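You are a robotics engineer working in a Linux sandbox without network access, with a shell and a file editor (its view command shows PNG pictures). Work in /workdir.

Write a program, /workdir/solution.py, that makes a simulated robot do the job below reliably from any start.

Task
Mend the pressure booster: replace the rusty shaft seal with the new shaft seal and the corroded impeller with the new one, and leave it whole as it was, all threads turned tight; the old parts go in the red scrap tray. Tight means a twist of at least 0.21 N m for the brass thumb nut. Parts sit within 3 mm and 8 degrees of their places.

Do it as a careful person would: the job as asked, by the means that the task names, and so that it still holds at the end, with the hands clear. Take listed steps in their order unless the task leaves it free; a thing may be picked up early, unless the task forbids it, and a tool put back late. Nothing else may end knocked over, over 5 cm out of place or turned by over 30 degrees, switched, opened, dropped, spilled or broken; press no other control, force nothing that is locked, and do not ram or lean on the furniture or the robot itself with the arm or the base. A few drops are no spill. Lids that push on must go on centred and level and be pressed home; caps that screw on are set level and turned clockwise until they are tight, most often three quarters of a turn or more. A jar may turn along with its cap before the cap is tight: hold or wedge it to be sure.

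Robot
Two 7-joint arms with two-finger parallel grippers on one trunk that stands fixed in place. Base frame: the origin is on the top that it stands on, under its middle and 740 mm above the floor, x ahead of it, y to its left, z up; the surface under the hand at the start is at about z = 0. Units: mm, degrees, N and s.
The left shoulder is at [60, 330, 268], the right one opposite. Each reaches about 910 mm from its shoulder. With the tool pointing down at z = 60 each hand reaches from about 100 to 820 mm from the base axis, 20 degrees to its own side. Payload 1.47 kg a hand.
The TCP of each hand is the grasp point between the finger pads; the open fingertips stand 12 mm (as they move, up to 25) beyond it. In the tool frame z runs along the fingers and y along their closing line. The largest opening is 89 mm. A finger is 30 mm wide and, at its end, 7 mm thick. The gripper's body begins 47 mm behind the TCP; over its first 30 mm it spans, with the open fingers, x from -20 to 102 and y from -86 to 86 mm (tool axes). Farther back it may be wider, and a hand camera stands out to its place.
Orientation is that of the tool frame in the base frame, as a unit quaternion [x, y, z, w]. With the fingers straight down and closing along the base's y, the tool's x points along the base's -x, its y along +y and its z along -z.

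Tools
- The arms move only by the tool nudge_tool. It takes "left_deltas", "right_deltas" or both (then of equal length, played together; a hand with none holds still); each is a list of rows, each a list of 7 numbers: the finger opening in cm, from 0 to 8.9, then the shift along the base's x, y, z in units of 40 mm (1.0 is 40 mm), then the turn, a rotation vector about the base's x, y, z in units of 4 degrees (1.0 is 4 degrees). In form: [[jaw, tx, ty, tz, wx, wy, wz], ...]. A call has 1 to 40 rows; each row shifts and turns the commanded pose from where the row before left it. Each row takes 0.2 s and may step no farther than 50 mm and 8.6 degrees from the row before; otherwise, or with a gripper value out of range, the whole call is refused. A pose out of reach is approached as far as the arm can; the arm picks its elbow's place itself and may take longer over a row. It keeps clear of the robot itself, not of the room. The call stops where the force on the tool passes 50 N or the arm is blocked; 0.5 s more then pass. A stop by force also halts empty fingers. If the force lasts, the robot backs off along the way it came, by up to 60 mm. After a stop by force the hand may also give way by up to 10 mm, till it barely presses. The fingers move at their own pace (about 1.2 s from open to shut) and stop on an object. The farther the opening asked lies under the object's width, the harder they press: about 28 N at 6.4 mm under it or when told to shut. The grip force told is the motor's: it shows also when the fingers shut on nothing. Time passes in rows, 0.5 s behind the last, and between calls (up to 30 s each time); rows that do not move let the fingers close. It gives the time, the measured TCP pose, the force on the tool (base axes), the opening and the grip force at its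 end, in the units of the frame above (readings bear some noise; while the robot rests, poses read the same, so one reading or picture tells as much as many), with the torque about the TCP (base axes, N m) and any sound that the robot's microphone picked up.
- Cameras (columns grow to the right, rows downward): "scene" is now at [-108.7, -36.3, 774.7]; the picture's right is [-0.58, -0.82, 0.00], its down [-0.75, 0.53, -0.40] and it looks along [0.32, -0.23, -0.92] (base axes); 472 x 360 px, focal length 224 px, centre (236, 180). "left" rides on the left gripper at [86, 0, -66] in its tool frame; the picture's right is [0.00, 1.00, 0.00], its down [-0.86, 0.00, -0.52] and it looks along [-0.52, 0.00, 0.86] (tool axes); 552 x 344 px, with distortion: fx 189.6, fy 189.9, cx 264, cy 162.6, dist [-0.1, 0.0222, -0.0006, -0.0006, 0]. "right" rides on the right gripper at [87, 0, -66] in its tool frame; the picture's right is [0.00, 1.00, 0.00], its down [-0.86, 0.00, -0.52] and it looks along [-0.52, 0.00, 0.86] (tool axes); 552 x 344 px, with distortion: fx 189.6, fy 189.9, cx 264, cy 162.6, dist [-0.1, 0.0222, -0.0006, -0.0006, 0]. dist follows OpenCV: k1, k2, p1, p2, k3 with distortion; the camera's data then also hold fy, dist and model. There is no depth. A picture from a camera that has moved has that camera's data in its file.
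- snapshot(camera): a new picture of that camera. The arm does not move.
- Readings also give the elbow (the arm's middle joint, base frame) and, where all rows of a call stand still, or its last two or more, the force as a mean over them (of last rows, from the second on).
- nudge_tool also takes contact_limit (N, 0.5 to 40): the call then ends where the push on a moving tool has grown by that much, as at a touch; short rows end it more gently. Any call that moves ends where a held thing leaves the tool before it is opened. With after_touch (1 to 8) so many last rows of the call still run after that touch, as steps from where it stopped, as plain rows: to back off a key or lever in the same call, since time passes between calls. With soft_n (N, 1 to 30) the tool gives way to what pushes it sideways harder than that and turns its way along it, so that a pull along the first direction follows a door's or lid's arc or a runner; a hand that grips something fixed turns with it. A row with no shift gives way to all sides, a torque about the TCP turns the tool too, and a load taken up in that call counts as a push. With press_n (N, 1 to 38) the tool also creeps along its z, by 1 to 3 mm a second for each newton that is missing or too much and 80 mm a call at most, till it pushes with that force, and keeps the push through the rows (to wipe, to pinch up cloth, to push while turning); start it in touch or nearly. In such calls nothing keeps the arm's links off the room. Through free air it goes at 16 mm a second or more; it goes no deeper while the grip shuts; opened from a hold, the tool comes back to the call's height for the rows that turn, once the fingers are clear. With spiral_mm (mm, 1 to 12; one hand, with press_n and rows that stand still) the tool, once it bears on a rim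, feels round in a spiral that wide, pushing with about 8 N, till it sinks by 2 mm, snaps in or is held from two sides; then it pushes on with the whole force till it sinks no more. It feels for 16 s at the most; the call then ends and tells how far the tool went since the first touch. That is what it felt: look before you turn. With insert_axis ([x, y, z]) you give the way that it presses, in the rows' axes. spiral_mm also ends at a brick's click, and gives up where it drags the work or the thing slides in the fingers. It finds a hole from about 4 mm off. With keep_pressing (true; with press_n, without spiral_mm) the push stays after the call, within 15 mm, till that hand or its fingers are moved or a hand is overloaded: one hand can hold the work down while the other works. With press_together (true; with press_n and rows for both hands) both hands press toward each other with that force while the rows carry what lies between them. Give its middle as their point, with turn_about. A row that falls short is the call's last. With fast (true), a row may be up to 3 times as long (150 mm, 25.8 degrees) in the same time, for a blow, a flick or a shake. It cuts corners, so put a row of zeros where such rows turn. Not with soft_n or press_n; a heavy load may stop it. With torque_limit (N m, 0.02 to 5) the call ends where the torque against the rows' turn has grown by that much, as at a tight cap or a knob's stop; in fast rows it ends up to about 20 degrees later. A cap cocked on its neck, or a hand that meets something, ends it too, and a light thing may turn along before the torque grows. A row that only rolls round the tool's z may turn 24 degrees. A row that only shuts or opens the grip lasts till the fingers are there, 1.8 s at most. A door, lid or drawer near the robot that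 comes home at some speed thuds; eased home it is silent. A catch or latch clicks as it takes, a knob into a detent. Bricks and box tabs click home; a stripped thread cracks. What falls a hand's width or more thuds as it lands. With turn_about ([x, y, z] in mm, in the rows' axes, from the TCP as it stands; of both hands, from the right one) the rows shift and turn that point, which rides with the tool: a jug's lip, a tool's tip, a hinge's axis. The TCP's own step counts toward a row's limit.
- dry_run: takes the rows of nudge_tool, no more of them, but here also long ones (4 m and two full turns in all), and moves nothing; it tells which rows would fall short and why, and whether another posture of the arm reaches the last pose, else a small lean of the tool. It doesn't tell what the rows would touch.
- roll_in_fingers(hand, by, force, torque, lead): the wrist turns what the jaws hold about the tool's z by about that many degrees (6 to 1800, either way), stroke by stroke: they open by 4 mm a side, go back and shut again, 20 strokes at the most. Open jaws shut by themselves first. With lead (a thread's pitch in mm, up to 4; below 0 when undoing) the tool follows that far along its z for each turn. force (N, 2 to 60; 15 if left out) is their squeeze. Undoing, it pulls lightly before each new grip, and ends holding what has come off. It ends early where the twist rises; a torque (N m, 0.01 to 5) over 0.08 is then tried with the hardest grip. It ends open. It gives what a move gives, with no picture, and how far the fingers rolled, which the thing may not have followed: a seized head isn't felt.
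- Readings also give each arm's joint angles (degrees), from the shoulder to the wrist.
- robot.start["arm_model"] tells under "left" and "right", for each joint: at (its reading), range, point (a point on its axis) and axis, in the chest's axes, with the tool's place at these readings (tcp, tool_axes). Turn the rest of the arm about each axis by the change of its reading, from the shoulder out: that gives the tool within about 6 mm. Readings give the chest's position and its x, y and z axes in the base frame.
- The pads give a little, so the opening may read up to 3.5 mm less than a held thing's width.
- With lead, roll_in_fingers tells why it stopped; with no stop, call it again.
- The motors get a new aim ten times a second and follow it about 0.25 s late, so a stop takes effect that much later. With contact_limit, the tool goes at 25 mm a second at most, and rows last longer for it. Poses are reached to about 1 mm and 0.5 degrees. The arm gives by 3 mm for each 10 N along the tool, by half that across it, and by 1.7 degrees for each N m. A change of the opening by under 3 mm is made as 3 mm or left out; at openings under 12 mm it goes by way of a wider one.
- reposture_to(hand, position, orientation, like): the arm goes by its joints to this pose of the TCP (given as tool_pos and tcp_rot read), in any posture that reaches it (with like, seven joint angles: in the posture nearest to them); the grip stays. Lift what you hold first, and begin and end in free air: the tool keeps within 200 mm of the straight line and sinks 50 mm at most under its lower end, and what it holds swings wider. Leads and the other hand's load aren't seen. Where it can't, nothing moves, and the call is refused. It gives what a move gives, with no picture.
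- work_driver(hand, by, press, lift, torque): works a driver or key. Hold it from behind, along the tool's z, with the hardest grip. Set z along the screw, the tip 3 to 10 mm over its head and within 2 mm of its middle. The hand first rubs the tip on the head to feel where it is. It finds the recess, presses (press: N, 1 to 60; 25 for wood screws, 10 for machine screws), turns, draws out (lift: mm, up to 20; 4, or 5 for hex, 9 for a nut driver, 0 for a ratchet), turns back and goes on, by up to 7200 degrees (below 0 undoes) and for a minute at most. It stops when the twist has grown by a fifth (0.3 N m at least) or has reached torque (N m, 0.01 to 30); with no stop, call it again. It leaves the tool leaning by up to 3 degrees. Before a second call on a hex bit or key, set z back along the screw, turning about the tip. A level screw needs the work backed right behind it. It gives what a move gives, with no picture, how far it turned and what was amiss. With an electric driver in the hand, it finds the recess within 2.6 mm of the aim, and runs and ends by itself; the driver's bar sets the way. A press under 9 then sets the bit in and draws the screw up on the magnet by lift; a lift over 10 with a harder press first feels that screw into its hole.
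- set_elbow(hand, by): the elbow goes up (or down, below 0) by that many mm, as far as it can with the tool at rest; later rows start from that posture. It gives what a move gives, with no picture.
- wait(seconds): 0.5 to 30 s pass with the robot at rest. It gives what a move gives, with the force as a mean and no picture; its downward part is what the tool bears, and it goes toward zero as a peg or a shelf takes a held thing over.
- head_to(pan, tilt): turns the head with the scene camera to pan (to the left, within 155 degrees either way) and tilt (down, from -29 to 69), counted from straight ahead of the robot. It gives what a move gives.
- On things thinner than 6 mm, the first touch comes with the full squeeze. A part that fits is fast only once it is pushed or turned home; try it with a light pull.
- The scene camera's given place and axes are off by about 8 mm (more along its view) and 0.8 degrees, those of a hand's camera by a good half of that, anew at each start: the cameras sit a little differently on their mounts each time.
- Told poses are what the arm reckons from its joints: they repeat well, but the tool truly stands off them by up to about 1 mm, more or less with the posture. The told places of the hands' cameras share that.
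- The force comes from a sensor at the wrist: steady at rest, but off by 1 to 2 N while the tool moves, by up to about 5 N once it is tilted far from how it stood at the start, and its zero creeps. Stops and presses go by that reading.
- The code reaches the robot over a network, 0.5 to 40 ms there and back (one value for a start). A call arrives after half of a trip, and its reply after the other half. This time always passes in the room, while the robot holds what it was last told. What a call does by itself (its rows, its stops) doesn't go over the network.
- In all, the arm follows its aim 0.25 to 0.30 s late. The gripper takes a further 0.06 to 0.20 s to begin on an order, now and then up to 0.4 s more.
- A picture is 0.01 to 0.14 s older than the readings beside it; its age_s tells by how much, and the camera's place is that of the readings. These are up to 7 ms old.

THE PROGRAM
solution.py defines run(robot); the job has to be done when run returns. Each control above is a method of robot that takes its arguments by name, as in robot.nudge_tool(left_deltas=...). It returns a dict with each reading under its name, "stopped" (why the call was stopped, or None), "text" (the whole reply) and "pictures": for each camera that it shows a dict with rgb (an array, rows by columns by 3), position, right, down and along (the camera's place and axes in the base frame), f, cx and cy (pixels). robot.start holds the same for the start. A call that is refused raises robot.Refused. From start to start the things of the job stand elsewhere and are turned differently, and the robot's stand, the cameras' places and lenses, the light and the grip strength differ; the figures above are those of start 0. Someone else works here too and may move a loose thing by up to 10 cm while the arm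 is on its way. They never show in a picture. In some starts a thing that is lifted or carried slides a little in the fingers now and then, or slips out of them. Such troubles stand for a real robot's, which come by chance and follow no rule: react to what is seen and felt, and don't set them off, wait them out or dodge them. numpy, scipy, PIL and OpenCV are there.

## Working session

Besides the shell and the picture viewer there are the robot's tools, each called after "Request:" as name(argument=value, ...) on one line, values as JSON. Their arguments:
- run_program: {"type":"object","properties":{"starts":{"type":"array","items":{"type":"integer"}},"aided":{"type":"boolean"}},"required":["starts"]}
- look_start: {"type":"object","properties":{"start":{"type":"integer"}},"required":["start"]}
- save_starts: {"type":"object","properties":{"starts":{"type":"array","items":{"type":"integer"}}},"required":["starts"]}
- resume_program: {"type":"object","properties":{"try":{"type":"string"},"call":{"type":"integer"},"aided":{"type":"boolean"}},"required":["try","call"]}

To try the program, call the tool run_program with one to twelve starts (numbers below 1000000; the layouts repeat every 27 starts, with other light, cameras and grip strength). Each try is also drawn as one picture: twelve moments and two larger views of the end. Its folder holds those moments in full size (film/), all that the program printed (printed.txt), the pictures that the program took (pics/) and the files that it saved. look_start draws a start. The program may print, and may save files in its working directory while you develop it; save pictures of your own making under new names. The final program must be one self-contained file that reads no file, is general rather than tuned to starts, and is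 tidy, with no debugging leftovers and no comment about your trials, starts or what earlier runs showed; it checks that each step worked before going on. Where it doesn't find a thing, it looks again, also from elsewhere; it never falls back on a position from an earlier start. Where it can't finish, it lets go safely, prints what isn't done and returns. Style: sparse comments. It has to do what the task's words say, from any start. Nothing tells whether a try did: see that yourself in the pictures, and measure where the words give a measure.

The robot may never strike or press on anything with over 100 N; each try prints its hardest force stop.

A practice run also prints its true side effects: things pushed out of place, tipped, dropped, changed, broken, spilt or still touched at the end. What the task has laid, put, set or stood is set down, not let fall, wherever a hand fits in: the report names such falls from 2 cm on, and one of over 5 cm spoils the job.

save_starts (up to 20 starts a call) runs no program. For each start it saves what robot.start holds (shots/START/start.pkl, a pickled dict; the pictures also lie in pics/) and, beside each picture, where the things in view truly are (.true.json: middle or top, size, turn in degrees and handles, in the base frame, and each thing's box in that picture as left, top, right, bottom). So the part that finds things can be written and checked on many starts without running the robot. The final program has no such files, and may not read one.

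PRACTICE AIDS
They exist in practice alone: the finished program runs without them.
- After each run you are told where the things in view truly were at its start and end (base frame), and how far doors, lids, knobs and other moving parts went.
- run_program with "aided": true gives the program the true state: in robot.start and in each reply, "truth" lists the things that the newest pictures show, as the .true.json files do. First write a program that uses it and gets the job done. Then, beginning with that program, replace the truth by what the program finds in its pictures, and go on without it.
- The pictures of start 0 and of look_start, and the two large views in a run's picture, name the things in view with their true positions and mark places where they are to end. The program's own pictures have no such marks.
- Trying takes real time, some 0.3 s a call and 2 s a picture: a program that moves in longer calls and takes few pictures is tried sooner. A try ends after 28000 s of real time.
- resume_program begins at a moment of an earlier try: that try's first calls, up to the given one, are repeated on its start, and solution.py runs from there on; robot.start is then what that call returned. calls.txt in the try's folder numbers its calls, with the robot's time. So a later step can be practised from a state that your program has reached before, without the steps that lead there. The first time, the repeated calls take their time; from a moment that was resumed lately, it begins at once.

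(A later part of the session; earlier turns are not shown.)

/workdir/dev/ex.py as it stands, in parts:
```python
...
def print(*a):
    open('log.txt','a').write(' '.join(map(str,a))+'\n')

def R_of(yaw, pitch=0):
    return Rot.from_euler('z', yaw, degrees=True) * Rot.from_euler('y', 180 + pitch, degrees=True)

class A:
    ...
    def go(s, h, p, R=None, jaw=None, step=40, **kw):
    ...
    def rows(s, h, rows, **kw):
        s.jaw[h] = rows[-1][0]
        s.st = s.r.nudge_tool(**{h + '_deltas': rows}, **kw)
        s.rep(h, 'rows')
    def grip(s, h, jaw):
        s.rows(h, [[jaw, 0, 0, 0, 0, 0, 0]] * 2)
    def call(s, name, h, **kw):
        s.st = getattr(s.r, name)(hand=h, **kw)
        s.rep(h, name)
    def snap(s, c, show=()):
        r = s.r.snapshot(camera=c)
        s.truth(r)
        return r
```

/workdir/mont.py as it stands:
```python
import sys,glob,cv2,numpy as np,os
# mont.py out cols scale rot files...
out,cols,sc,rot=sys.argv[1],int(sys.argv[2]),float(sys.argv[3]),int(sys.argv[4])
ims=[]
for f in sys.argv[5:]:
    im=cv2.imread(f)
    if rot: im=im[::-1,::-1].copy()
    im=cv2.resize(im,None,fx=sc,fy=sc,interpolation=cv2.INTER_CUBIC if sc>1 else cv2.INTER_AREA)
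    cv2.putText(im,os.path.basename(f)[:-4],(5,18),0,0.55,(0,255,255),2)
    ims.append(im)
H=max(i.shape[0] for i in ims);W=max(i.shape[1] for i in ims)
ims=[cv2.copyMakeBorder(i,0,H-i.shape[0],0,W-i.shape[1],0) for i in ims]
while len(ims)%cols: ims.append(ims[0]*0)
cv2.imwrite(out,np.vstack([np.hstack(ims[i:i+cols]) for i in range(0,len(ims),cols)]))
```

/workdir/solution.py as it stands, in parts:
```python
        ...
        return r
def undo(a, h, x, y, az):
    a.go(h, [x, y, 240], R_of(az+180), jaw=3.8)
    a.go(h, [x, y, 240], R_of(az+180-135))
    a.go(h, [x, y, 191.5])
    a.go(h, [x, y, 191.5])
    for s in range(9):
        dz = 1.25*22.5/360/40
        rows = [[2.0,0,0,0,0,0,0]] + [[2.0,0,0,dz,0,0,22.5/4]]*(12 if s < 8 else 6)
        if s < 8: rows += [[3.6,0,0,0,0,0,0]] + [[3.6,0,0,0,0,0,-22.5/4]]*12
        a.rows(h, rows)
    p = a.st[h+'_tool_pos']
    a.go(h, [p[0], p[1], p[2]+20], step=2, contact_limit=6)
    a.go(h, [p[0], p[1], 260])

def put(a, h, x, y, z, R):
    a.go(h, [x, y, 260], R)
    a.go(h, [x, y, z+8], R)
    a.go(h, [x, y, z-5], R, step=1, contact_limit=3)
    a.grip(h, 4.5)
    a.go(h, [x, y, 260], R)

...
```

View /workdir/v/a.png

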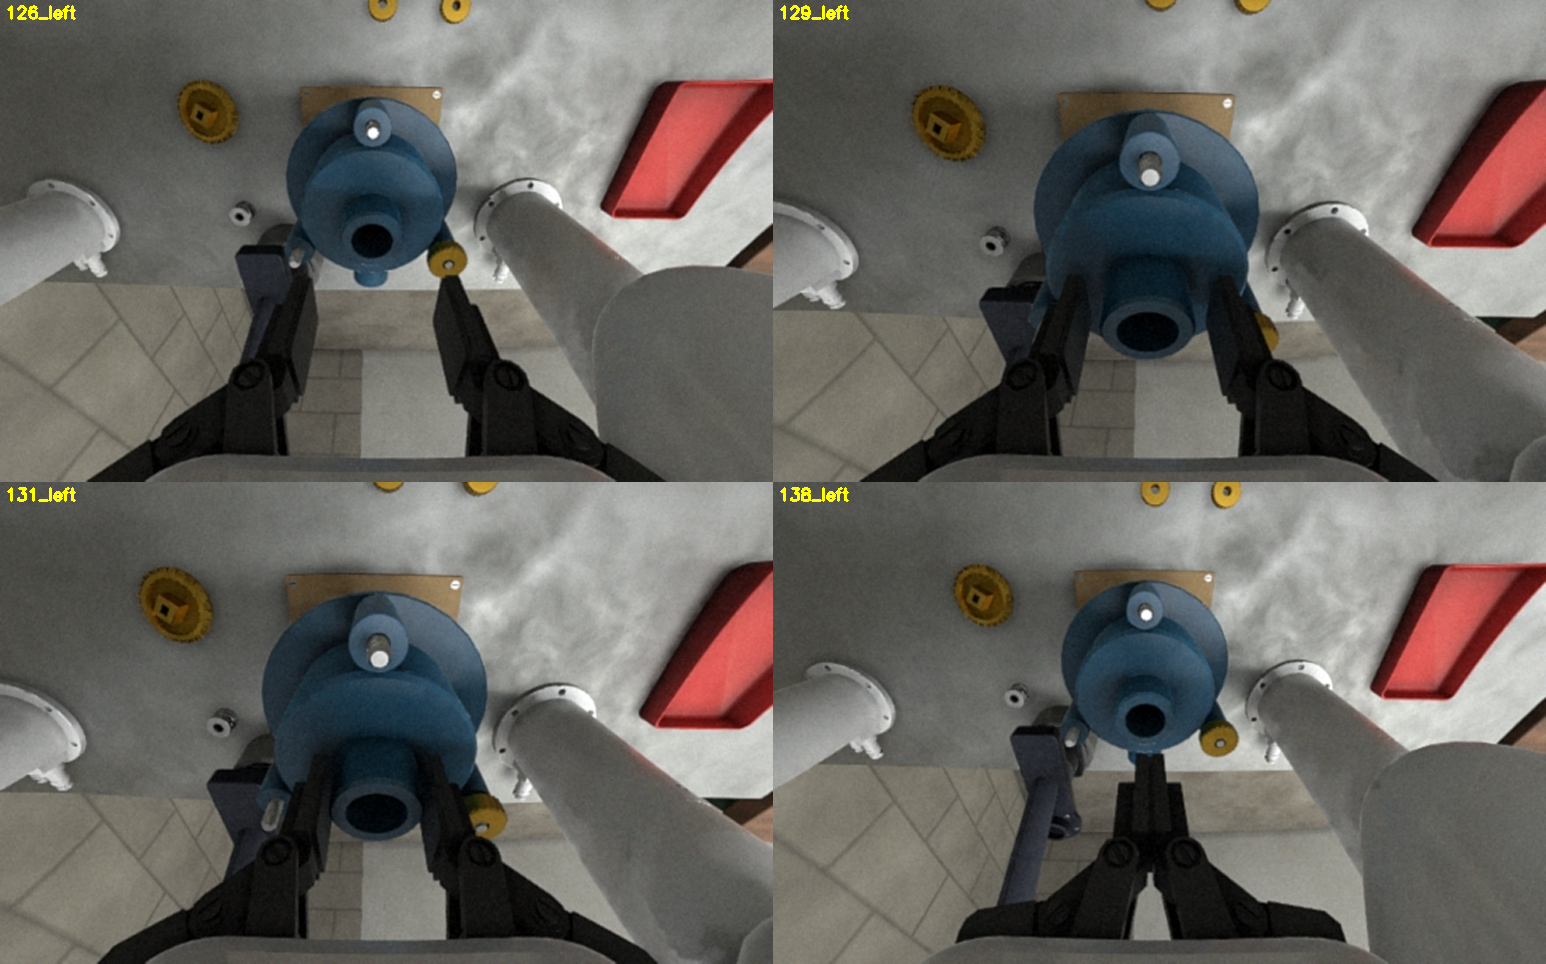

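```bash
cd /workdir; R=$(ls -d runs/* | tail -1); cat $R/log.txt | cut -c1-420 | sed -n '49,57p;76,90p'; grep -n "" $R/calls.txt | sed -n '80,86p'
```

```text
go 335.7 [299.7, -200.3, 260.4] F [0.0, -0.1, 0.5] T [0.02, -0.01, 0.01] gap 45.3 0.1 q [47, 23, 24, 84, -10, 76, 71] []
go 337.5 [219.4, -189.1, 251.3] F [0.0, 0.1, 0.3] T [0.0, -0.02, 0.01] gap 38.4 0.1 q [45, 16, 32, 96, -9, 71, 42] ['left hand out of reach, approached as far as the arm can: row 6 (row 6: the arm would meet the other arm; short by 17.0 mm and 8.0 degrees)']
go 339.4 [191.3, -185.1, 247.2] F [0.2, 0.0, 0.0] T [0.01, 0.01, 0.01] gap 38.4 0.1 q [51, 12, 27, 100, -6, 69, 94] ['left hand out of reach, approached as far as the arm can: row 7 (row 7: the arm would meet the other arm; short by 2.0 mm and 3.0 degrees)']
go 340.2 [191.3, -184.9, 247.5] F [0.3, -0.1, 0.2] T [0.02, 0.02, 0.01] gap 38.4 0.1 q [51, 12, 27, 100, -6, 69, 94] ['left hand out of reach, approached as far as the arm can: row 1 (row 1: the arm would meet the other arm; short by 30.0 mm and 0.0 degrees)']
go 341.0 [191.3, -184.9, 247.4] F [0.3, 0.1, 0.2] T [-0.01, 0.02, 0.01] gap 38.4 0.1 q [51, 12, 27, 100, -6, 69, 94] ['left hand out of reach, approached as far as the arm can: row 1 (row 1: the arm would meet the other arm; short by 30.0 mm and 0.0 degrees)']
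rows 342.6 [191.3, -184.9, 247.4] F [0.2, 0.0, 0.2] T [0.0, 0.02, 0.01] gap 20.5 0.0 q [51, 12, 27, 100, -6, 69, 94] ['left hand out of reach, approached as far as the arm can: row 2 (row 2: the arm would meet the other arm; short by 0.0 mm and 22.0 degrees)']
rows 343.6 [191.3, -184.9, 247.4] F [0.2, 0.1, 0.2] T [-0.01, 0.01, 0.01] gap 20.5 0.1 q [51, 12, 27, 100, -6, 69, 94] ['left hand out of reach, approached as far as the arm can: row 2 (row 2: the arm would meet the other arm; short by 0.0 mm and 22.0 degrees)']
rows 344.5 [191.3, -184.9, 247.4] F [0.4, -0.1, 0.3] T [0.02, 0.04, 0.01] gap 20.5 0.0 q [51, 12, 27, 100, -6, 69, 94] ['left hand out of reach, approached as far as the arm can: row 2 (row 2: the arm would meet the other arm; short by 0.0 mm and 22.0 degrees)']
rows 345.5 [191.3, -184.9, 247.4] F [0.3, -0.1, 0.2] T [0.01, 0.02, 0.01] gap 20.5 0.0 q [51, 12, 27, 100, -6, 69, 94] ['left hand out of reach, approached as far as the arm can: row 2 (row 2: the arm would meet the other arm; short by 0.0 mm and 22.0 degrees)']
rows 374.7 [150.3, -120.3, 226.6] F [0.2, 0.0, 0.7] T [-0.01, 0.0, 0.0] gap 21.1 1.0 q [47, -2, 31, 120, 1, 62, 78] ['stopped in row 11 (left hand): the held thing left the tool; the commanded pose is now the measured one']
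       booster casing [146, -120, 152] -90 0 [112, 192]
rows 379.2 [150.1, -120.0, 266.6] F [-0.1, 0.1, 0.0] T [0.0, -0.03, 0.0] gap 0.0 23.1 q [47, -4, 31, 115, 2, 69, 77] []
rows 380.6 [150.1, -120.0, 266.6] F [-0.2, 0.2, 0.0] T [-0.02, -0.03, 0.0] gap 0.0 22.5 q [47, -4, 31, 115, 2, 69, 77] []
80:80 330.4 s nudge_tool
81:81 332.4 s nudge_tool
82:82 333.8 s nudge_tool
83:83 335.7 s nudge_tool
84:84 337.5 s nudge_tool
85:85 339.4 s nudge_tool
86:86 340.2 s nudge_tool
```

```bash
cd /workdir; python3 - <<'E'
s=open('solution.py').read()
i=s.index('def undo'); j=s.index('def run')
open('dev/ex.py','a').write('\n'+s[i:j])
E
cat dev/ex.py > solution.py; cat >> solution.py <<'E'
def run(robot):
    a = A(robot); h = 'left'
    a.call('reposture_to', 'right', position=[60,-680,450], orientation=list(R_of(90).as_quat()), like=[-90,-20,0,100,0,90,0])
    a.call('reposture_to', h, position=[120,-175,280], orientation=list(R_of(97).as_quat()), like=[83,0,0,100,0,70,0])
    undo(a, h, 120, -175, -83)
    put(a, h, 300, -270, 27, R_of(180))
    a.go(h, [150, -120, 260], R_of(180), jaw=5.5)
    a.snap(h)
    a.go(h, [150, -120, 195], R_of(180))
    a.go(h, [150, -120, 195], R_of(180))
    a.grip(h, 0)
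    a.snap(h)
    for k in range(4):
        a.rows(h, [[0,0,0,2/40,0,0,0]]*(2 if k < 2 else 20), contact_limit=30)
    a.rows(h, [[0,0,0,0,0,0,0]]*4)
    a.snap(h)
    a.go(h, [150, -120, 310], R_of(180))
    a.go(h, [330, -120, 310], R_of(180))
    a.snap('scene')
    a.go(h, [410, -150, 310], R_of(90))
    a.snap('scene')
    a.snap(h)
E
```

```text
(no output)
```

Request:
resume_program(try="009_start0", call=83, aided=true)

```text
start 0: the program crashed; ended at 339 s after 2 calls; force stops 0; side effects: none; picture: runs/010_start0/film.png
truly, at the start (base frame, mm): new shaft seal middle [71.0, 56.0, 11.0], turned 44.0 degrees; new impeller middle [201.0, 73.0, 10.0], turned 143.0 degrees; booster casing middle [147.0, -120.0, 152.0], turned -90.0 degrees; brass thumb nut middle [210.0, -120.0, 172.0], turned -90.0 degrees; brass thumb nut middle [120.0, -65.0, 172.0], turned -90.0 degrees; brass thumb nut middle [120.0, -175.0, 172.0], turned -90.0 degrees; pump scrap top [160.0, -513.0, 4.0], turned -91.0 degrees; booster leaflet middle [438.0, 147.0, 133.0], turned -81.0 degrees; blue float middle [378.0, -340.0, 21.0], turned -79.0 degrees; grey nozzle strip middle [378.0, -620.0, 8.0], turned -76.0 degrees
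truly, at the end (base frame, mm): new shaft seal middle [71.0, 56.0, 11.0], turned 44.0 degrees; new impeller middle [201.0, 73.0, 10.0], turned 143.0 degrees; booster casing middle [147.0, -120.0, 152.0], turned -90.0 degrees; brass thumb nut middle [300.0, -130.0, 8.0], turned -98.0 degrees; brass thumb nut middle [300.0, -201.0, 8.0], turned 113.0 degrees; brass thumb nut middle [120.0, -175.0, 172.0], turned -90.0 degrees; pump scrap top [160.0, -513.0, 4.0], turned -91.0 degrees; blue float middle [378.0, -340.0, 21.0], turned -79.0 degrees; blue nozzle strip middle [478.0, -200.0, 8.0], turned -92.0 degrees; booster leaflet middle [438.0, 147.0, 133.0], turned -81.0 degrees; red scrap tray middle [160.0, -513.0, 14.0], turned -91.0 degrees
Traceback (most recent call last):
  File "solution.py", line 71, in run
    a.call('reposture_to', h, position=[120,-175,280], orientation=list(R_of(97).as_quat()), like=[83,0,0,100,0,70,0])
    ~~~~~~^^^^^^^^^^^^^^^^^^^^^^^^^^^^^^^^^^^^^^^^^^^^^^^^^^^^^^^^^^^^^^^^^^^^^^^^^^^^^^^^^^^^^^^^^^^^^^^^^^^^^^^^^^^^
  File "solution.py", line 40, in call
    s.st = getattr(s.r, name)(hand=h, **kw)
           ~~~~~~~~~~~~~~~~~~^^^^^^^^^^^^^^
Refused: it found no way there; nothing moved
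```

```bash
cd /workdir; R=$(ls -d runs/* | tail -1); cat $R/log.txt | cut -c1-200 | sed -n '1p;8,12p;28,34p;44,200p'; python3 mont.py v/a.png 2 1.4 0 $(ls $R/pics/*.png | tail -n 4); tail -1 $R/calls.txt
```

```text
reposture_to 338.7 [60.1, -679.7, 450.1] F [0.1, -0.6, -0.3] T [0.09, 0.0, -0.02] gap 88.7 0.2 q [-86, -20, -3, 100, -1, 100, 1] []
84 338.7 s reposture_tols: cannot access 'runs/010_start0/pics/*.png': No such file or directory
Traceback (most recent call last):
  File "/workdir/mont.py", line 11, in <module>
    H=max(i.shape[0] for i in ims);W=max(i.shape[1] for i in ims)
ValueError: max() iterable argument is empty
```

View /workdir/v/a.png

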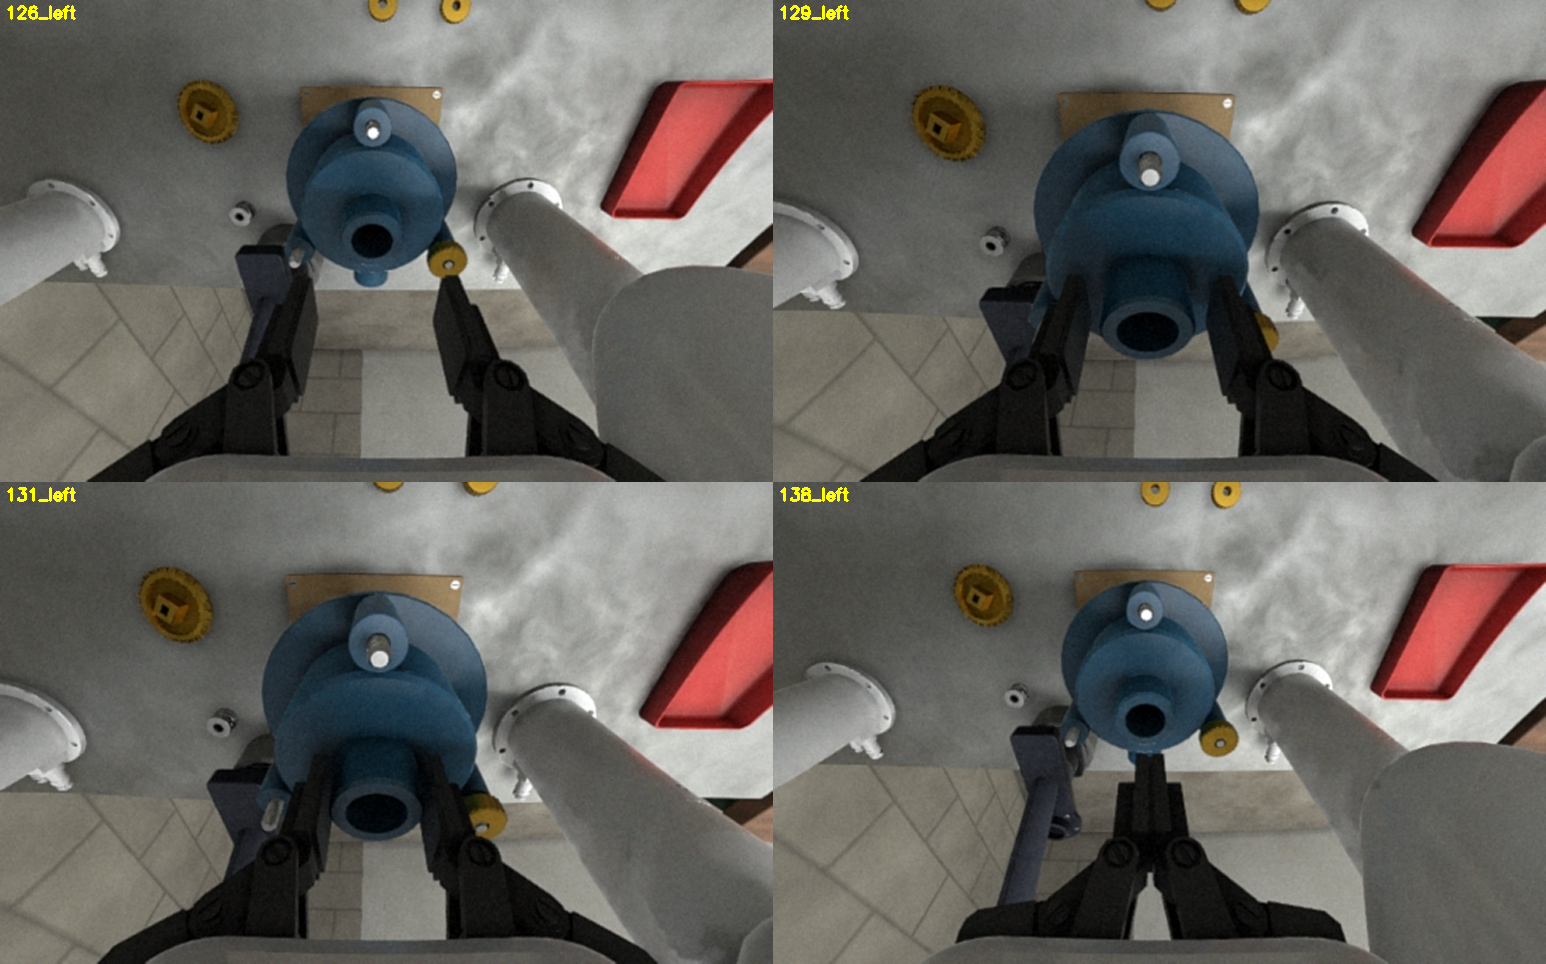

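```bash
cd /workdir; cat >> dev/ex.py <<'E'
import re, time
def dry(a, h, poses, jaw=3.6):
    p0 = np.array(a.st[h + '_tool_pos']); R0 = Rot.from_quat(a.st[h + '_tcp_rot'])
    rows = []
    for p, R in poses:
        p = np.array(p, float)
        rows.append([jaw, *((p - p0) / 40), *((R * R0.inv()).as_rotvec(degrees=True) / 4)]); p0, R0 = p, R
    return a.r.dry_run(**{h + '_deltas': rows})['text']
E
cat dev/ex.py > solution.py; cat >> solution.py <<'E'
def run(robot):
    a = A(robot); h = 'left'
    a.call('reposture_to', 'right', position=[60,-900,350], orientation=list(R_of(90).as_quat()), like=[-90,20,0,100,0,90,0])
    a.call('reposture_to', h, position=[200,-100,330], orientation=list(R_of(110).as_quat()), like=[72,0,0,100,0,70,0])
    t=time.time()
    for z in (330, 190):
      for c in (-90, -45, 0, 45, -135, -180, -220):
        R = R_of(c+180)
        print(z, c, dry(a, h, [([200,-100,330], R), ([120,-120,z], R), ([60,-330,z], R)]))
        pts = [([120-60*k/38,-120-210*k/38,z], R) for k in range(1,39)]
        print('      ', dry(a, h, [([200,-100,330], R), ([120,-120,z], R)] + pts)[:250])
    print(time.time()-t)
E
```

```text
(no output)
```

Request:
run_program(starts=[0], aided=true)

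```text
start 0: the program ran to its end; ended at 8 s after 30 calls; force stops 0; side effects: none; picture: runs/011_start0/film.png
truly, at the start (base frame, mm): new shaft seal middle [71.0, 56.0, 11.0], turned 44.0 degrees; new impeller middle [201.0, 73.0, 10.0], turned 143.0 degrees; booster casing middle [147.0, -120.0, 152.0], turned -90.0 degrees; brass thumb nut middle [210.0, -120.0, 172.0], turned -90.0 degrees; brass thumb nut middle [120.0, -65.0, 172.0], turned -90.0 degrees; brass thumb nut middle [120.0, -175.0, 172.0], turned -90.0 degrees; pump scrap top [160.0, -513.0, 4.0], turned -91.0 degrees; booster leaflet middle [438.0, 147.0, 133.0], turned -81.0 degrees; blue float middle [378.0, -340.0, 21.0], turned -79.0 degrees; grey nozzle strip middle [378.0, -620.0, 8.0], turned -76.0 degrees
truly, at the end (base frame, mm): new shaft seal middle [71.0, 56.0, 11.0], turned 44.0 degrees; new impeller middle [201.0, 73.0, 10.0], turned 143.0 degrees; booster casing middle [147.0, -120.0, 152.0], turned -90.0 degrees; brass thumb nut middle [210.0, -120.0, 172.0], turned -90.0 degrees; brass thumb nut middle [120.0, -65.0, 172.0], turned -90.0 degrees; brass thumb nut middle [120.0, -175.0, 172.0], turned -90.0 degrees; pump scrap top [160.0, -513.0, 4.0], turned -91.0 degrees; blue dotted button middle [123.0, -1098.0, 11.0], turned -90.0 degrees; booster leaflet middle [438.0, 147.0, 133.0], turned -81.0 degrees; blue float middle [378.0, -340.0, 21.0], turned -79.0 degrees; blue nozzle strip middle [478.0, -200.0, 8.0], turned -92.0 degrees
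```

```bash
cd /workdir; R=$(ls -d runs/* | tail -1); cat $R/log.txt | sed 's/left hand would fall short//; s/the arm would meet//g' | cut -c1-260
```

```text
reposture_to 3.5 [59.6, -900.0, 349.5] F [0.9, 0.0, -0.5] T [-0.01, 0.11, -0.01] gap 88.7 0.1 q [-89, 20, -2, 70, 1, 89, -1] []
       new shaft seal [71, 56, 11] 44 0 [0, 22]
       new impeller [201, 73, 10] 143 0 [0, 20]
       booster casing [147, -120, 152] -90 0 [112, 192]
       brass thumb nut [210, -120, 172] -90 0 [164, 179]
       brass thumb nut [120, -65, 172] -90 0 [164, 179]
       brass thumb nut [120, -175, 172] -90 0 [164, 179]
       blue dotted button [123, -1098, 11] -90 0 [0, 22]
reposture_to 6.8 [199.6, -100.6, 330.2] F [0.4, -0.3, -0.2] T [0.05, 0.05, -0.01] gap 88.7 0.0 q [72, -5, 0, 106, 0, 79, 2] []
330 -90 : row 3 (row 3:  the other arm; short by 138.0 mm and 0.0 degrees; no clear posture reaches the last pose from here)
       : row 17, 18, 19, 20, 21, 22, 23, 24, 25, 26, 27, 28, 29, 30, 31, 32, 33, 34, 35, 36, 37, 38, 39, 40 (row 17:  the other arm; short by 4.0 mm and 0.0 degrees; no clear posture reaches the last pose from her
330 -45 : row 3 (row 3:  the other arm; short by 112.0 mm and 0.0 degrees; no clear posture reaches the last pose from here)
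       : row 22, 23, 24, 25, 26, 27, 28, 29, 30, 31, 32, 33, 34, 35, 36, 37, 38, 39, 40 (row 22:  the other arm; short by 7.0 mm and 0.0 degrees; no clear posture reaches the last pose from here)
330 0 : row 3 (row 3:  the other arm; short by 122.0 mm and 0.0 degrees; no clear posture reaches the last pose from here)
       : row 20, 21, 22, 23, 24, 25, 26, 27, 28, 29, 30, 31, 32, 33, 34, 35, 36, 37, 38, 39, 40 (row 20:  the other arm; short by 6.0 mm and 0.0 degrees; no clear posture reaches the last pose from here)
330 45 : row 3 (row 3:  the other arm; short by 104.0 mm and 0.0 degrees; no clear posture reaches the last pose from here)
       : row 23, 24, 25, 26, 27, 28, 29, 30, 31, 32, 33, 34, 35, 36, 37, 38, 39, 40 (row 23:  the other arm; short by 6.0 mm and 0.0 degrees; no clear posture reaches the last pose from here)
330 -135 : row 3 (row 3:  the other arm; short by 105.0 mm and 0.0 degrees; no clear posture reaches the last pose from here)
       : row 23, 24, 25, 26, 27, 28, 29, 30, 31, 32, 33, 34, 35, 36, 37, 38, 39, 40 (row 23:  the other arm; short by 6.0 mm and 0.0 degrees; no clear posture reaches the last pose from here)
330 -180 : row 3 (row 3:  the other arm; short by 123.0 mm and 0.0 degrees; no clear posture reaches the last pose from here)
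       : row 20, 21, 22, 23, 24, 25, 26, 27, 28, 29, 30, 31, 32, 33, 34, 35, 36, 37, 38, 39, 40 (row 20:  the other arm; short by 7.0 mm and 0.0 degrees; no clear posture reaches the last pose from here)
330 -220 : row 3 (row 3:  the other arm; short by 88.0 mm and 0.0 degrees; no clear posture reaches the last pose from here)
       : row 26, 27, 28, 29, 30, 31, 32, 33, 34, 35, 36, 37, 38, 39, 40 (row 26:  the other arm; short by 6.0 mm and 0.0 degrees; no clear posture reaches the last pose from here)
190 -90 : row 3 (row 3:  the other arm; short by 180.0 mm and 0.0 degrees; no clear posture reaches the last pose from here)
       : row 10, 11, 12, 13, 14, 15, 16, 17, 18, 19, 20, 21, 22, 23, 24, 25, 26, 27, 28, 29, 30, 31, 32, 33, 34, 35, 36, 37, 38, 39, 40 (row 10:  the other arm; short by 7.0 mm and 0.0 degrees; no clear posture re
190 -45 : row 3 (row 3:  the other arm; short by 143.0 mm and 0.0 degrees; no clear posture reaches the last pose from here)
       : row 16, 17, 18, 19, 20, 21, 22, 23, 24, 25, 26, 27, 28, 29, 30, 31, 32, 33, 34, 35, 36, 37, 38, 39, 40 (row 16:  the other arm; short by 4.0 mm and 0.0 degrees; no clear posture reaches the last pose from
190 0 : row 3 (row 3:  the other arm; short by 156.0 mm and 0.0 degrees; no clear posture reaches the last pose from here)
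       : row 14, 15, 16, 17, 18, 19, 20, 21, 22, 23, 24, 25, 26, 27, 28, 29, 30, 31, 32, 33, 34, 35, 36, 37, 38, 39, 40 (row 14:  the other arm; short by 6.0 mm and 0.0 degrees; no clear posture reaches the last p
190 45 : row 3 (row 3:  the other arm; short by 128.0 mm and 0.0 degrees; no clear posture reaches the last pose from here)
       : row 19, 20, 21, 22, 23, 24, 25, 26, 27, 28, 29, 30, 31, 32, 33, 34, 35, 36, 37, 38, 39, 40 (row 19:  the other arm; short by 6.0 mm and 0.0 degrees; no clear posture reaches the last pose from here)
190 -135 : row 3 (row 3:  the other arm; short by 164.0 mm and 0.0 degrees; no clear posture reaches the last pose from here)
       : row 13, 14, 15, 16, 17, 18, 19, 20, 21, 22, 23, 24, 25, 26, 27, 28, 29, 30, 31, 32, 33, 34, 35, 36, 37, 38, 39, 40 (row 13:  the other arm; short by 7.0 mm and 0.0 degrees; no clear posture reaches the la
190 -180 : row 3 (row 3:  the other arm; short by 157.0 mm and 0.0 degrees; no clear posture reaches the last pose from here)
       : row 14, 15, 16, 17, 18, 19, 20, 21, 22, 23, 24, 25, 26, 27, 28, 29, 30, 31, 32, 33, 34, 35, 36, 37, 38, 39, 40 (row 14:  the other arm; short by 6.0 mm and 0.0 degrees; no clear posture reaches the last p
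190 -220 : row 3 (row 3:  the other arm; short by 146.0 mm and 0.0 degrees; no clear posture reaches the last pose from here)
       : row 16, 17, 18, 19, 20, 21, 22, 23, 24, 25, 26, 27, 28, 29, 30, 31, 32, 33, 34, 35, 36, 37, 38, 39, 40 (row 16:  the other arm; short by 7.0 mm and 0.0 degrees; no clear posture reaches the last pose from
13.739490270614624
```

```bash
cd /workdir; cat > dev/kin.py <<'E'
import numpy as np, pickle
from scipy.spatial.transform import Rotation as Rot
def R_of(yaw, pitch=0):
    return Rot.from_euler('z', yaw, degrees=True) * Rot.from_euler('y', 180 + pitch, degrees=True)
class Arm:
    def __init__(s, m, chest=(0,0,268)):
        s.at=np.array(m['at']); s.pt=np.array(m['point'])+chest; s.ax=np.array(m['axis']); s.ax/=np.linalg.norm(s.ax,axis=1)[:,None]
        s.tcp=np.array(m['tcp'])+chest; s.R=np.array(m['tool_axes']).T; s.rng=np.array(m['range'])
    def fk(s,q):
        R=np.eye(3);t=np.zeros(3);P=[];A=[]
        for i in range(7):
            P.append(R@s.pt[i]+t);A.append(R@s.ax[i])
            r=Rot.from_rotvec(s.ax[i]*np.radians(q[i]-s.at[i])).as_matrix()
            t=t+R@(s.pt[i]-r@s.pt[i]);R=R@r
        return R@s.tcp+t,R@s.R,np.array(P),np.array(A)
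    def step(s,q,p,R,W=np.ones(7)):
        for _ in range(8):
            p0,R0,P,A=s.fk(q)
            J=np.vstack([np.cross(A,p0-P).T/1000,A.T])*W
            e=np.r_[(p-p0)/1000,Rot.from_matrix(R@R0.T).as_rotvec()]
            q=q+W*np.degrees(J.T@np.linalg.solve(J@J.T+1e-6*np.eye(6),e))
        return q
    def track(s,q,p,R,n=30,**k):
        p0,R0,_,_=s.fk(q); w=Rot.from_matrix(R@R0.T).as_rotvec()
        for i in range(1,n+1): q=s.step(np.array(q,float),p0+(np.array(p)-p0)*i/n,Rot.from_rotvec(w*i/n).as_matrix()@R0,**k)
        return q
d=pickle.load(open('/workdir/shots/0/start.pkl','rb'))
L=Arm(d['arm_model']['left']);Rr=Arm(d['arm_model']['right'])
if __name__=='__main__':
    np.set_printoptions(precision=1,suppress=True,linewidth=150)
    for a in (L,Rr):
        p,R,P,A=a.fk(np.zeros(7)); print(p,R.round(3).tolist());print(np.c_[P,A])
    seq=[([329.8, 60.6, 330.0],R_of(10),[66.1, -20.2, -17.8, 119.4, -5.7, 79.8, -119.5]),([345.0, 134.0, 260.2],R_of(10,-15),[59.0, -34.4, -14.6, 144.2, -23.6, 63.1, -114.0]),
     ([395.5, 135.7, 230.1],R_of(10,-15),[57.8, -25.1, -20.7, 142.3, -24.7, 53.7, -118.3]),([409.8, 35.4, 229.6],R_of(10,-15),[62.2, -8.7, -16.4, 128.5, -18.7, 52.6, -113.6]),([349.8, 34.6, 130.5],R_of(10,-10),[63.0, -5.6, -14.2, 142.1, -16.3, 39.0, -109.0])]
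    q=L.at
    for p,R,qq in seq:
        print(L.track(q,p,R.as_matrix()),qq, L.fk(qq)[0]-p);q=qq
    q=[46, -16, 33, 129, 10, 65, -8]; print(L.track(q,[120,-65,240],R_of(99-135).as_matrix()),[62, -15, 18, 129, 5, 65, -139])
    print(L.fk([49.0, -49.2, -14.9, 157.2, -35.3, 57.7, -117.5])[2:])
E
python3 dev/kin.py
```

```text
[ -40.9  330.  1150.3] [[-1.0, 0.0, 0.0], [-0.0, -1.0, -0.0], [-0.0, -0.0, 1.0]]
[[  60.   330.   268.     0.     0.    -1. ]
 [  60.   330.   268.     0.     1.     0. ]
 [  60.   329.9  561.1   -0.    -0.    -1. ]
 [ 112.5  329.9  561.     0.     1.    -0. ]
 [  35.1  330.   903.5   -0.     0.    -1. ]
 [  35.1  330.   903.5   -0.     1.    -0. ]
 [ -40.9  330.  1000.5   -0.     0.    -1. ]]
[ -41.2 -330.  1150.3] [[-1.0, -0.0, -0.0], [0.0, -1.0, 0.0], [-0.0, 0.0, 1.0]]
[[  60.  -330.   268.     0.     0.     1. ]
 [  60.  -330.   268.     0.     1.     0. ]
 [  59.9 -330.   561.    -0.    -0.     1. ]
 [ 112.5 -330.1  561.     0.     1.    -0. ]
 [  34.9 -330.   903.5   -0.     0.     1. ]
 [  34.9 -330.   903.5    0.     1.    -0. ]
 [ -41.2 -330.  1000.5   -0.     0.     1. ]]
[  67.1  -20.2  -18.4  119.2   -6.3   80.  -119.1] [66.1, -20.2, -17.8, 119.4, -5.7, 79.8, -119.5] [ 0.3  0.4 -0.1]
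[  59.3  -34.7  -15.   144.3  -23.6   62.8 -114.1] [59.0, -34.4, -14.6, 144.2, -23.6, 63.1, -114.0] [-0.3  0.3 -0.5]
[  58.   -25.2  -20.9  142.3  -24.9   53.7 -118.3] [57.8, -25.1, -20.7, 142.3, -24.7, 53.7, -118.3] [-0.1 -0.2 -0.2]
[  63.1   -8.6  -17.3  128.4  -18.9   52.7 -113.6] [62.2, -8.7, -16.4, 128.5, -18.7, 52.6, -113.6] [-0.2 -0.2  0.5]
[  64.    -5.5  -15.3  141.9  -15.9   39.3 -109.3] [63.0, -5.6, -14.2, 142.1, -16.3, 39.0, -109.0] [-0.1 -0.1 -0.1]
[  62.4  -14.5   17.6  129.4    4.8   64.6 -138.7] [62, -15, 18, 129, 5, 65, -139]
(array([[ 60. , 330. , 268. ],
       [ 60. , 330. , 268. ],
       [-85.6, 497.4, 459.5],
       [-53.6, 481.2, 497.9],
       [212.5, 255.2, 460.5],
       [212.5, 255.2, 460.5],
       [295.3, 200.5, 387.6]]), array([[ 0. ,  0. , -1. ],
       [ 0.8,  0.7,  0. ],
       [ 0.5, -0.6, -0.7],
       [ 0.6,  0.8, -0.2],
       [-0.7,  0.6,  0.3],
       [ 0.7,  0.6,  0.4],
       [-0.4, -0.1,  0.9]]))
```

```bash
cd /workdir; cat dev/ex.py > solution.py; cat >> solution.py <<'E'
def short(t):
    m = re.search(r'\(row (\d+): ([^;]*); short by ([\d.]+) mm', t)
    if not m: return 'ok'
    return '%s:%s%s' % (m.group(1), int(float(m.group(3))), {'itself':'S','arm':'O','body':'B'}.get(m.group(2).split()[-1], '['+m.group(2)[:24]+']'))
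def run(robot):
    a = A(robot)
    a.call('reposture_to', 'left', position=[420,200,450], orientation=list(R_of(160).as_quat()), like=[20,0,0,100,0,70,0])
    a.call('reposture_to', 'right', position=[420,-330,330], orientation=list(R_of(180).as_quat()), like=[0,-20,0,100,0,90,0])
    h = 'right'
    for jaw, real in ((8.9, 0), (3.6, 0), (3.6, 1)):
        if real: a.grip(h, jaw)
        for z in ((35, 140, 190, 260, 330) if real else (190,)):
            print('own', jaw, real, z, [(c, short(dry(a, h, [([420,-330,z], R_of(c+180)), ([60,-330,z], R_of(c+180))], jaw))) for c in (-135,-90,-45,0,45,90,135)])
    for z in (35, 140, 190, 260, 330):
        print('pole', z, [(c, short(dry(a, h, [([300,0,z], R_of(c+180)), ([-100,0,z], R_of(c+180))], 3.6))) for c in (-45,0,45,90,135,179)])
    for z in (35, 190):
        print('pole-y', z, [(c, short(dry(a, h, [([300,200,z], R_of(c+180)), ([0,170,z], R_of(c+180)), ([0,0,z], R_of(c+180))], 3.6))) for c in (-45,0,45,135,179)])
    a.call('reposture_to', 'right', position=[330,-330,330], orientation=list(R_of(90, -58.7).as_quat()), like=[0,-20,0,100,0,90,90])
    a.call('reposture_to', 'left', position=[330,-60,300], orientation=list(R_of(90).as_quat()), like=[55,0,0,100,0,70,0])
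    a.go('right', [330,-300,400], R_of(90, -58.7))
    for jaw in (8.9, 3.6):
        for yaw in (90, 180, 260):
            a.go('left', [330,-100,260], R_of(yaw), jaw=jaw); a.grip('left', jaw); a.snap('right')
    robot.head_to(pan=20, tilt=30); a.snap('scene')
    robot.head_to(pan=-45, tilt=40); a.snap('scene')
E
```

```text
(no output)
```

Request:
run_program(starts=[0], aided=true)

```text
start 0: the program ran to its end; ended at 43 s after 117 calls; force stops 0; side effects: none; picture: runs/012_start0/film.png
truly, at the start (base frame, mm): new shaft seal middle [71.0, 56.0, 11.0], turned 44.0 degrees; new impeller middle [201.0, 73.0, 10.0], turned 143.0 degrees; booster casing middle [147.0, -120.0, 152.0], turned -90.0 degrees; brass thumb nut middle [210.0, -120.0, 172.0], turned -90.0 degrees; brass thumb nut middle [120.0, -65.0, 172.0], turned -90.0 degrees; brass thumb nut middle [120.0, -175.0, 172.0], turned -90.0 degrees; pump scrap top [160.0, -513.0, 4.0], turned -91.0 degrees; booster leaflet middle [438.0, 147.0, 133.0], turned -81.0 degrees; blue float middle [378.0, -340.0, 21.0], turned -79.0 degrees; grey nozzle strip middle [378.0, -620.0, 8.0], turned -76.0 degrees
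truly, at the end (base frame, mm): new impeller middle [201.0, 73.0, 10.0], turned 143.0 degrees; booster casing middle [147.0, -120.0, 152.0], turned -90.0 degrees; brass thumb nut middle [210.0, -120.0, 172.0], turned -90.0 degrees; brass thumb nut middle [120.0, -65.0, 172.0], turned -90.0 degrees; brass thumb nut middle [120.0, -175.0, 172.0], turned -90.0 degrees; pump scrap top [160.0, -513.0, 4.0], turned -91.0 degrees; blue nozzle strip middle [478.0, -200.0, 8.0], turned -92.0 degrees; booster leaflet middle [438.0, 147.0, 133.0], turned -81.0 degrees; blue float middle [378.0, -340.0, 21.0], turned -79.0 degrees
```

```bash
cd /workdir; R=$(ls -d runs/* | tail -1); grep -v '^   \|^rows' $R/log.txt | tr -d "'" | cut -c1-260;  python3 mont.py v/a.png 3 1.2 1 $(ls $R/pics/*right.png | tail -n 6)
```

```text
reposture_to 3.2 [419.9, 200.4, 450.3] F [0.2, 0.0, 0.2] T [0.01, 0.01, -0.01] gap 88.7 0.0 q [20, -14, 0, 95, 0, 99, 0] []
reposture_to 6.7 [420.2, -329.8, 330.4] F [0.3, -0.4, -0.3] T [0.06, 0.04, 0.0] gap 88.7 0.2 q [-1, -23, 1, 123, 0, 80, 0] []
own 8.9 0 190 [(-135, 2:139B), (-90, 2:153B), (-45, 2:120B), (0, 2:127B), (45, 2:127B), (90, 2:159B), (135, 2:135B)]
own 3.6 0 190 [(-135, 2:139B), (-90, 2:153B), (-45, 2:120B), (0, 2:127B), (45, 2:127B), (90, 2:159B), (135, 2:135B)]
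own 3.6 1 35 [(-135, 2:191B), (-90, 2:180[joint 4 at its end (1 is]), (-45, 2:180[joint 4 at its end (1 is]), (0, 2:180[joint 4 at its end (1 is]), (45, 2:180[joint 4 at its end (1 is]), (90, 2:180[joint 4 at its end (1 is]), (135, 2:180[joint 4 at its end (1 
own 3.6 1 140 [(-135, 2:127B), (-90, 2:138B), (-45, 2:129B), (0, 2:131B), (45, 2:124B), (90, 2:139B), (135, 2:125B)]
own 3.6 1 190 [(-135, 2:128B), (-90, 2:127B), (-45, 2:118B), (0, 2:128B), (45, 2:122B), (90, 2:132B), (135, 2:135B)]
own 3.6 1 260 [(-135, 2:101B), (-90, 2:122B), (-45, 2:104B), (0, 2:87B), (45, 2:100B), (90, 2:129B), (135, 2:110B)]
own 3.6 1 330 [(-135, 2:75B), (-90, 2:79B), (-45, 2:83B), (0, 2:73B), (45, 2:82B), (90, 2:86B), (135, 2:90B)]
pole 35 [(-45, 2:183B), (0, 2:171B), (45, 2:183B), (90, 2:203B), (135, 2:183B), (179, 2:223B)]
pole 140 [(-45, 2:144B), (0, 2:144B), (45, 2:144B), (90, 2:166B), (135, 2:144B), (179, 2:196B)]
pole 190 [(-45, 2:130B), (0, 2:131B), (45, 2:131B), (90, 2:153B), (135, 2:131B), (179, 2:184B)]
pole 260 [(-45, 2:112B), (0, 2:112B), (45, 2:112B), (90, 2:134B), (135, 2:112B), (179, 2:165B)]
pole 330 [(-45, 2:94B), (0, 2:95B), (45, 2:94B), (90, 2:117B), (135, 2:95B), (179, 2:147B)]
pole-y 35 [(-45, 2:86O), (0, 2:85O), (45, 2:85O), (135, 2:144B), (179, 2:86O)]
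pole-y 190 [(-45, 2:116O), (0, 2:97O), (45, 2:125O), (135, 2:190O), (179, 2:156O)]
reposture_to 13.6 [329.7, -329.8, 330.0] F [0.5, -0.6, 0.1] T [0.02, 0.04, 0.06] gap 35.6 0.1 q [-4, -27, -31, 136, 36, 99, 58] []
reposture_to 15.3 [330.0, -60.4, 299.7] F [0.3, 0.4, 0.0] T [-0.05, 0.04, 0.0] gap 88.7 0.1 q [55, -1, 0, 106, 0, 75, -35] []
go 16.3 [330.0, -299.1, 401.1] F [0.4, 0.0, 0.4] T [-0.05, 0.04, 0.05] gap 35.6 0.1 q [-3, -32, -25, 131, 41, 103, 69] []
go 17.3 [330.0, -99.6, 259.6] F [0.3, 0.1, 0.4] T [-0.02, 0.03, 0.0] gap 88.7 0.1 q [56, 6, 2, 104, 0, 69, -32] []
go 21.3 [329.8, -100.2, 261.2] F [0.2, 0.0, 0.0] T [-0.01, 0.04, 0.0] gap 88.7 0.1 q [66, 6, -8, 104, 1, 70, 57] []
go 24.9 [330.2, -100.6, 259.8] F [0.2, 0.2, 0.0] T [-0.02, 0.02, 0.0] gap 88.7 0.1 q [68, 6, -10, 104, 1, 70, 137] []
go 30.9 [330.0, -100.4, 259.6] F [-0.2, 0.5, -0.2] T [-0.07, -0.02, 0.0] gap 36.0 0.1 q [56, 6, 2, 104, 0, 70, -32] []
go 34.9 [330.2, -100.6, 259.5] F [0.2, 0.0, 0.0] T [0.0, 0.03, 0.0] gap 36.0 0.1 q [67, 7, -9, 104, 1, 70, 57] []
go 38.6 [330.4, -100.4, 260.1] F [0.4, 0.3, -0.1] T [-0.05, 0.05, -0.01] gap 36.0 0.1 q [68, 6, -11, 104, 1, 70, 137] []
```

View /workdir/v/a.png

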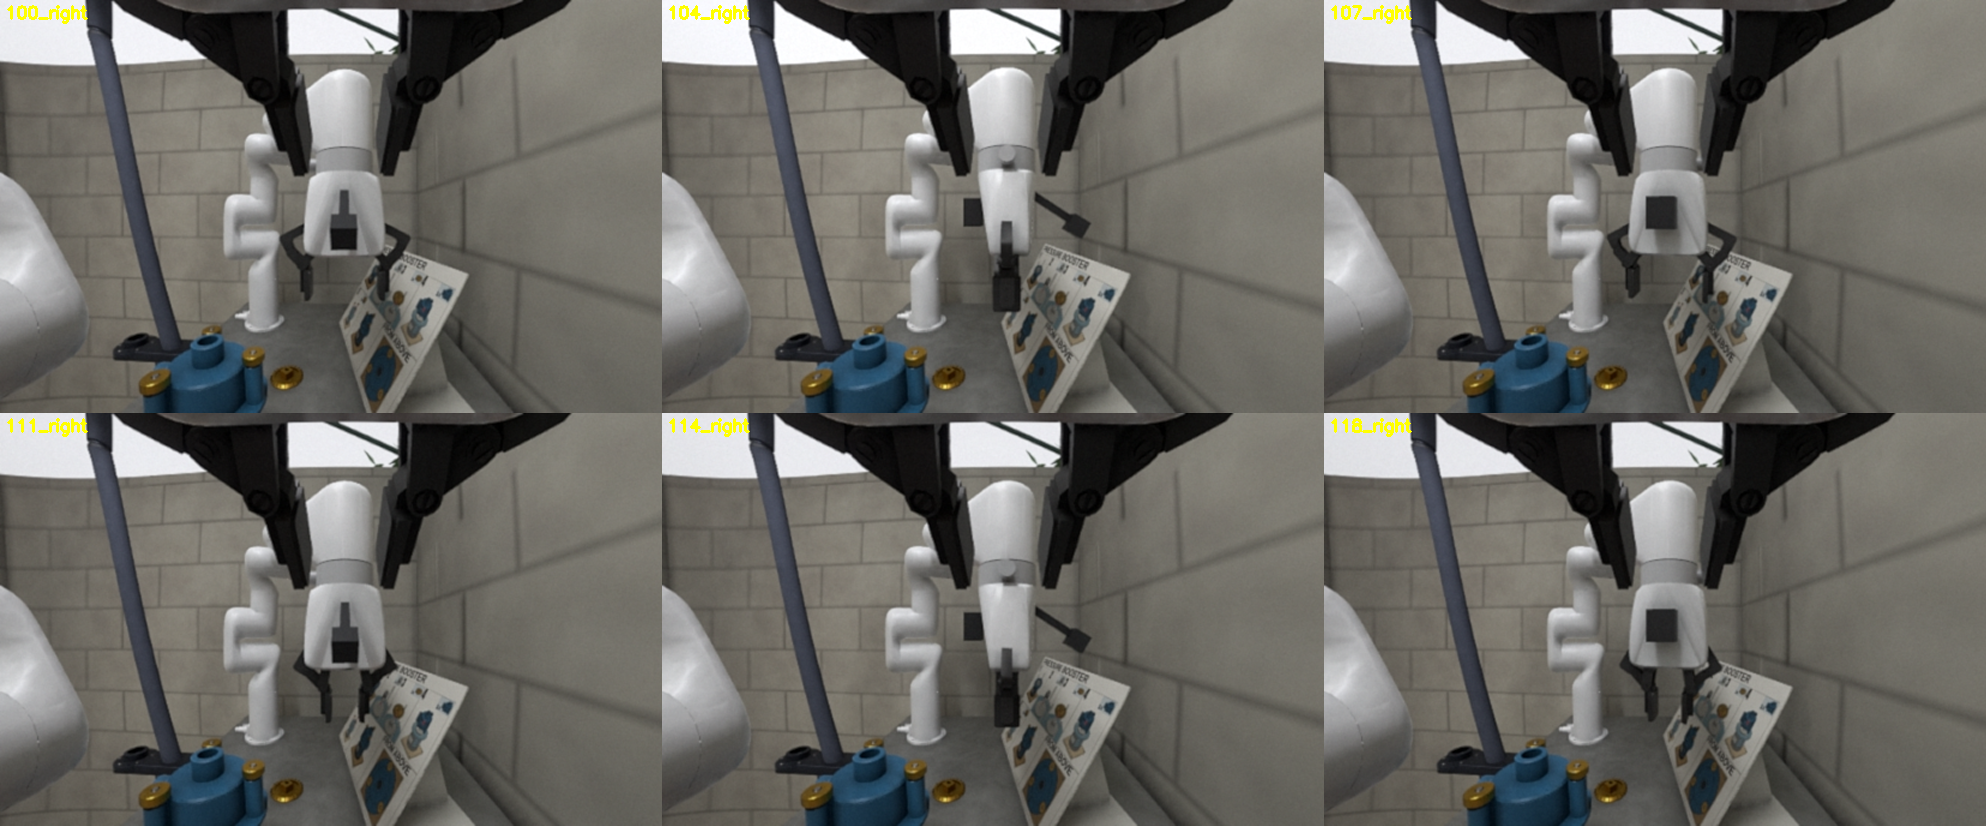

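```bash
cd /workdir; cat dev/ex.py > solution.py; cat >> solution.py <<'E'
def run(robot):
    a = A(robot); h = 'right'
    a.call('reposture_to', 'left', position=[420,200,450], orientation=list(R_of(160).as_quat()), like=[20,0,0,100,0,70,0])
    a.call('reposture_to', h, position=[300,-200,380], orientation=list(R_of(208).as_quat()), like=[28,-30,0,130,0,90,0])
    a.call('reposture_to', h, position=[120,-175,280], orientation=list(R_of(249).as_quat()), like=[69,-50,0,150,0,70,0])
    undo(a, h, 120, -175, 69)
    put(a, h, 300, -270, 27, R_of(230))
    a.go(h, [150, -120, 260], R_of(180), jaw=5.5)
    a.snap(h)
    a.go(h, [150, -120, 195], R_of(180))
    a.go(h, [150, -120, 195], R_of(180))
    a.grip(h, 0)
    a.snap(h)
    for k in range(4):
        a.rows(h, [[0,0,0,2/40,0,0,0]]*(2 if k < 2 else 20), contact_limit=30)
    a.rows(h, [[0,0,0,0,0,0,0]]*4)
    a.snap(h)
    a.go(h, [150, -120, 310], R_of(180))
    a.go(h, [330, -200, 310], R_of(180))
    a.snap('scene')
    a.go('left', [330, 100, 330], R_of(270, -45))
    a.go('left', [330, 0, 240], R_of(270, -70))
    a.snap('left')
    a.go('left', [330, -50, 170], R_of(270, -85))
    a.snap('left')
    a.go('left', [330, 100, 400], R_of(270, -45))
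    a.go('left', [420,200,450], R_of(160))
    a.go(h, [310, -470, 310], R_of(160))
    a.snap(h)
    put(a, h, 310, -470, 83, R_of(160))
E
```

```text
(no output)
```

```bash
cd /workdir; python3 - <<'E'
s=open('solution.py').read()
i=s.index("    a.go('left', [330, 100, 330]"); j=s.index("    a.go(h, [310, -470, 310]")
s=s[:i]+s[j:]
s=s.replace("a.grip(h, 4.5)","a.grip(h, 5.0)")
open('solution.py','w').write(s)
E
```

```text
(no output)
```

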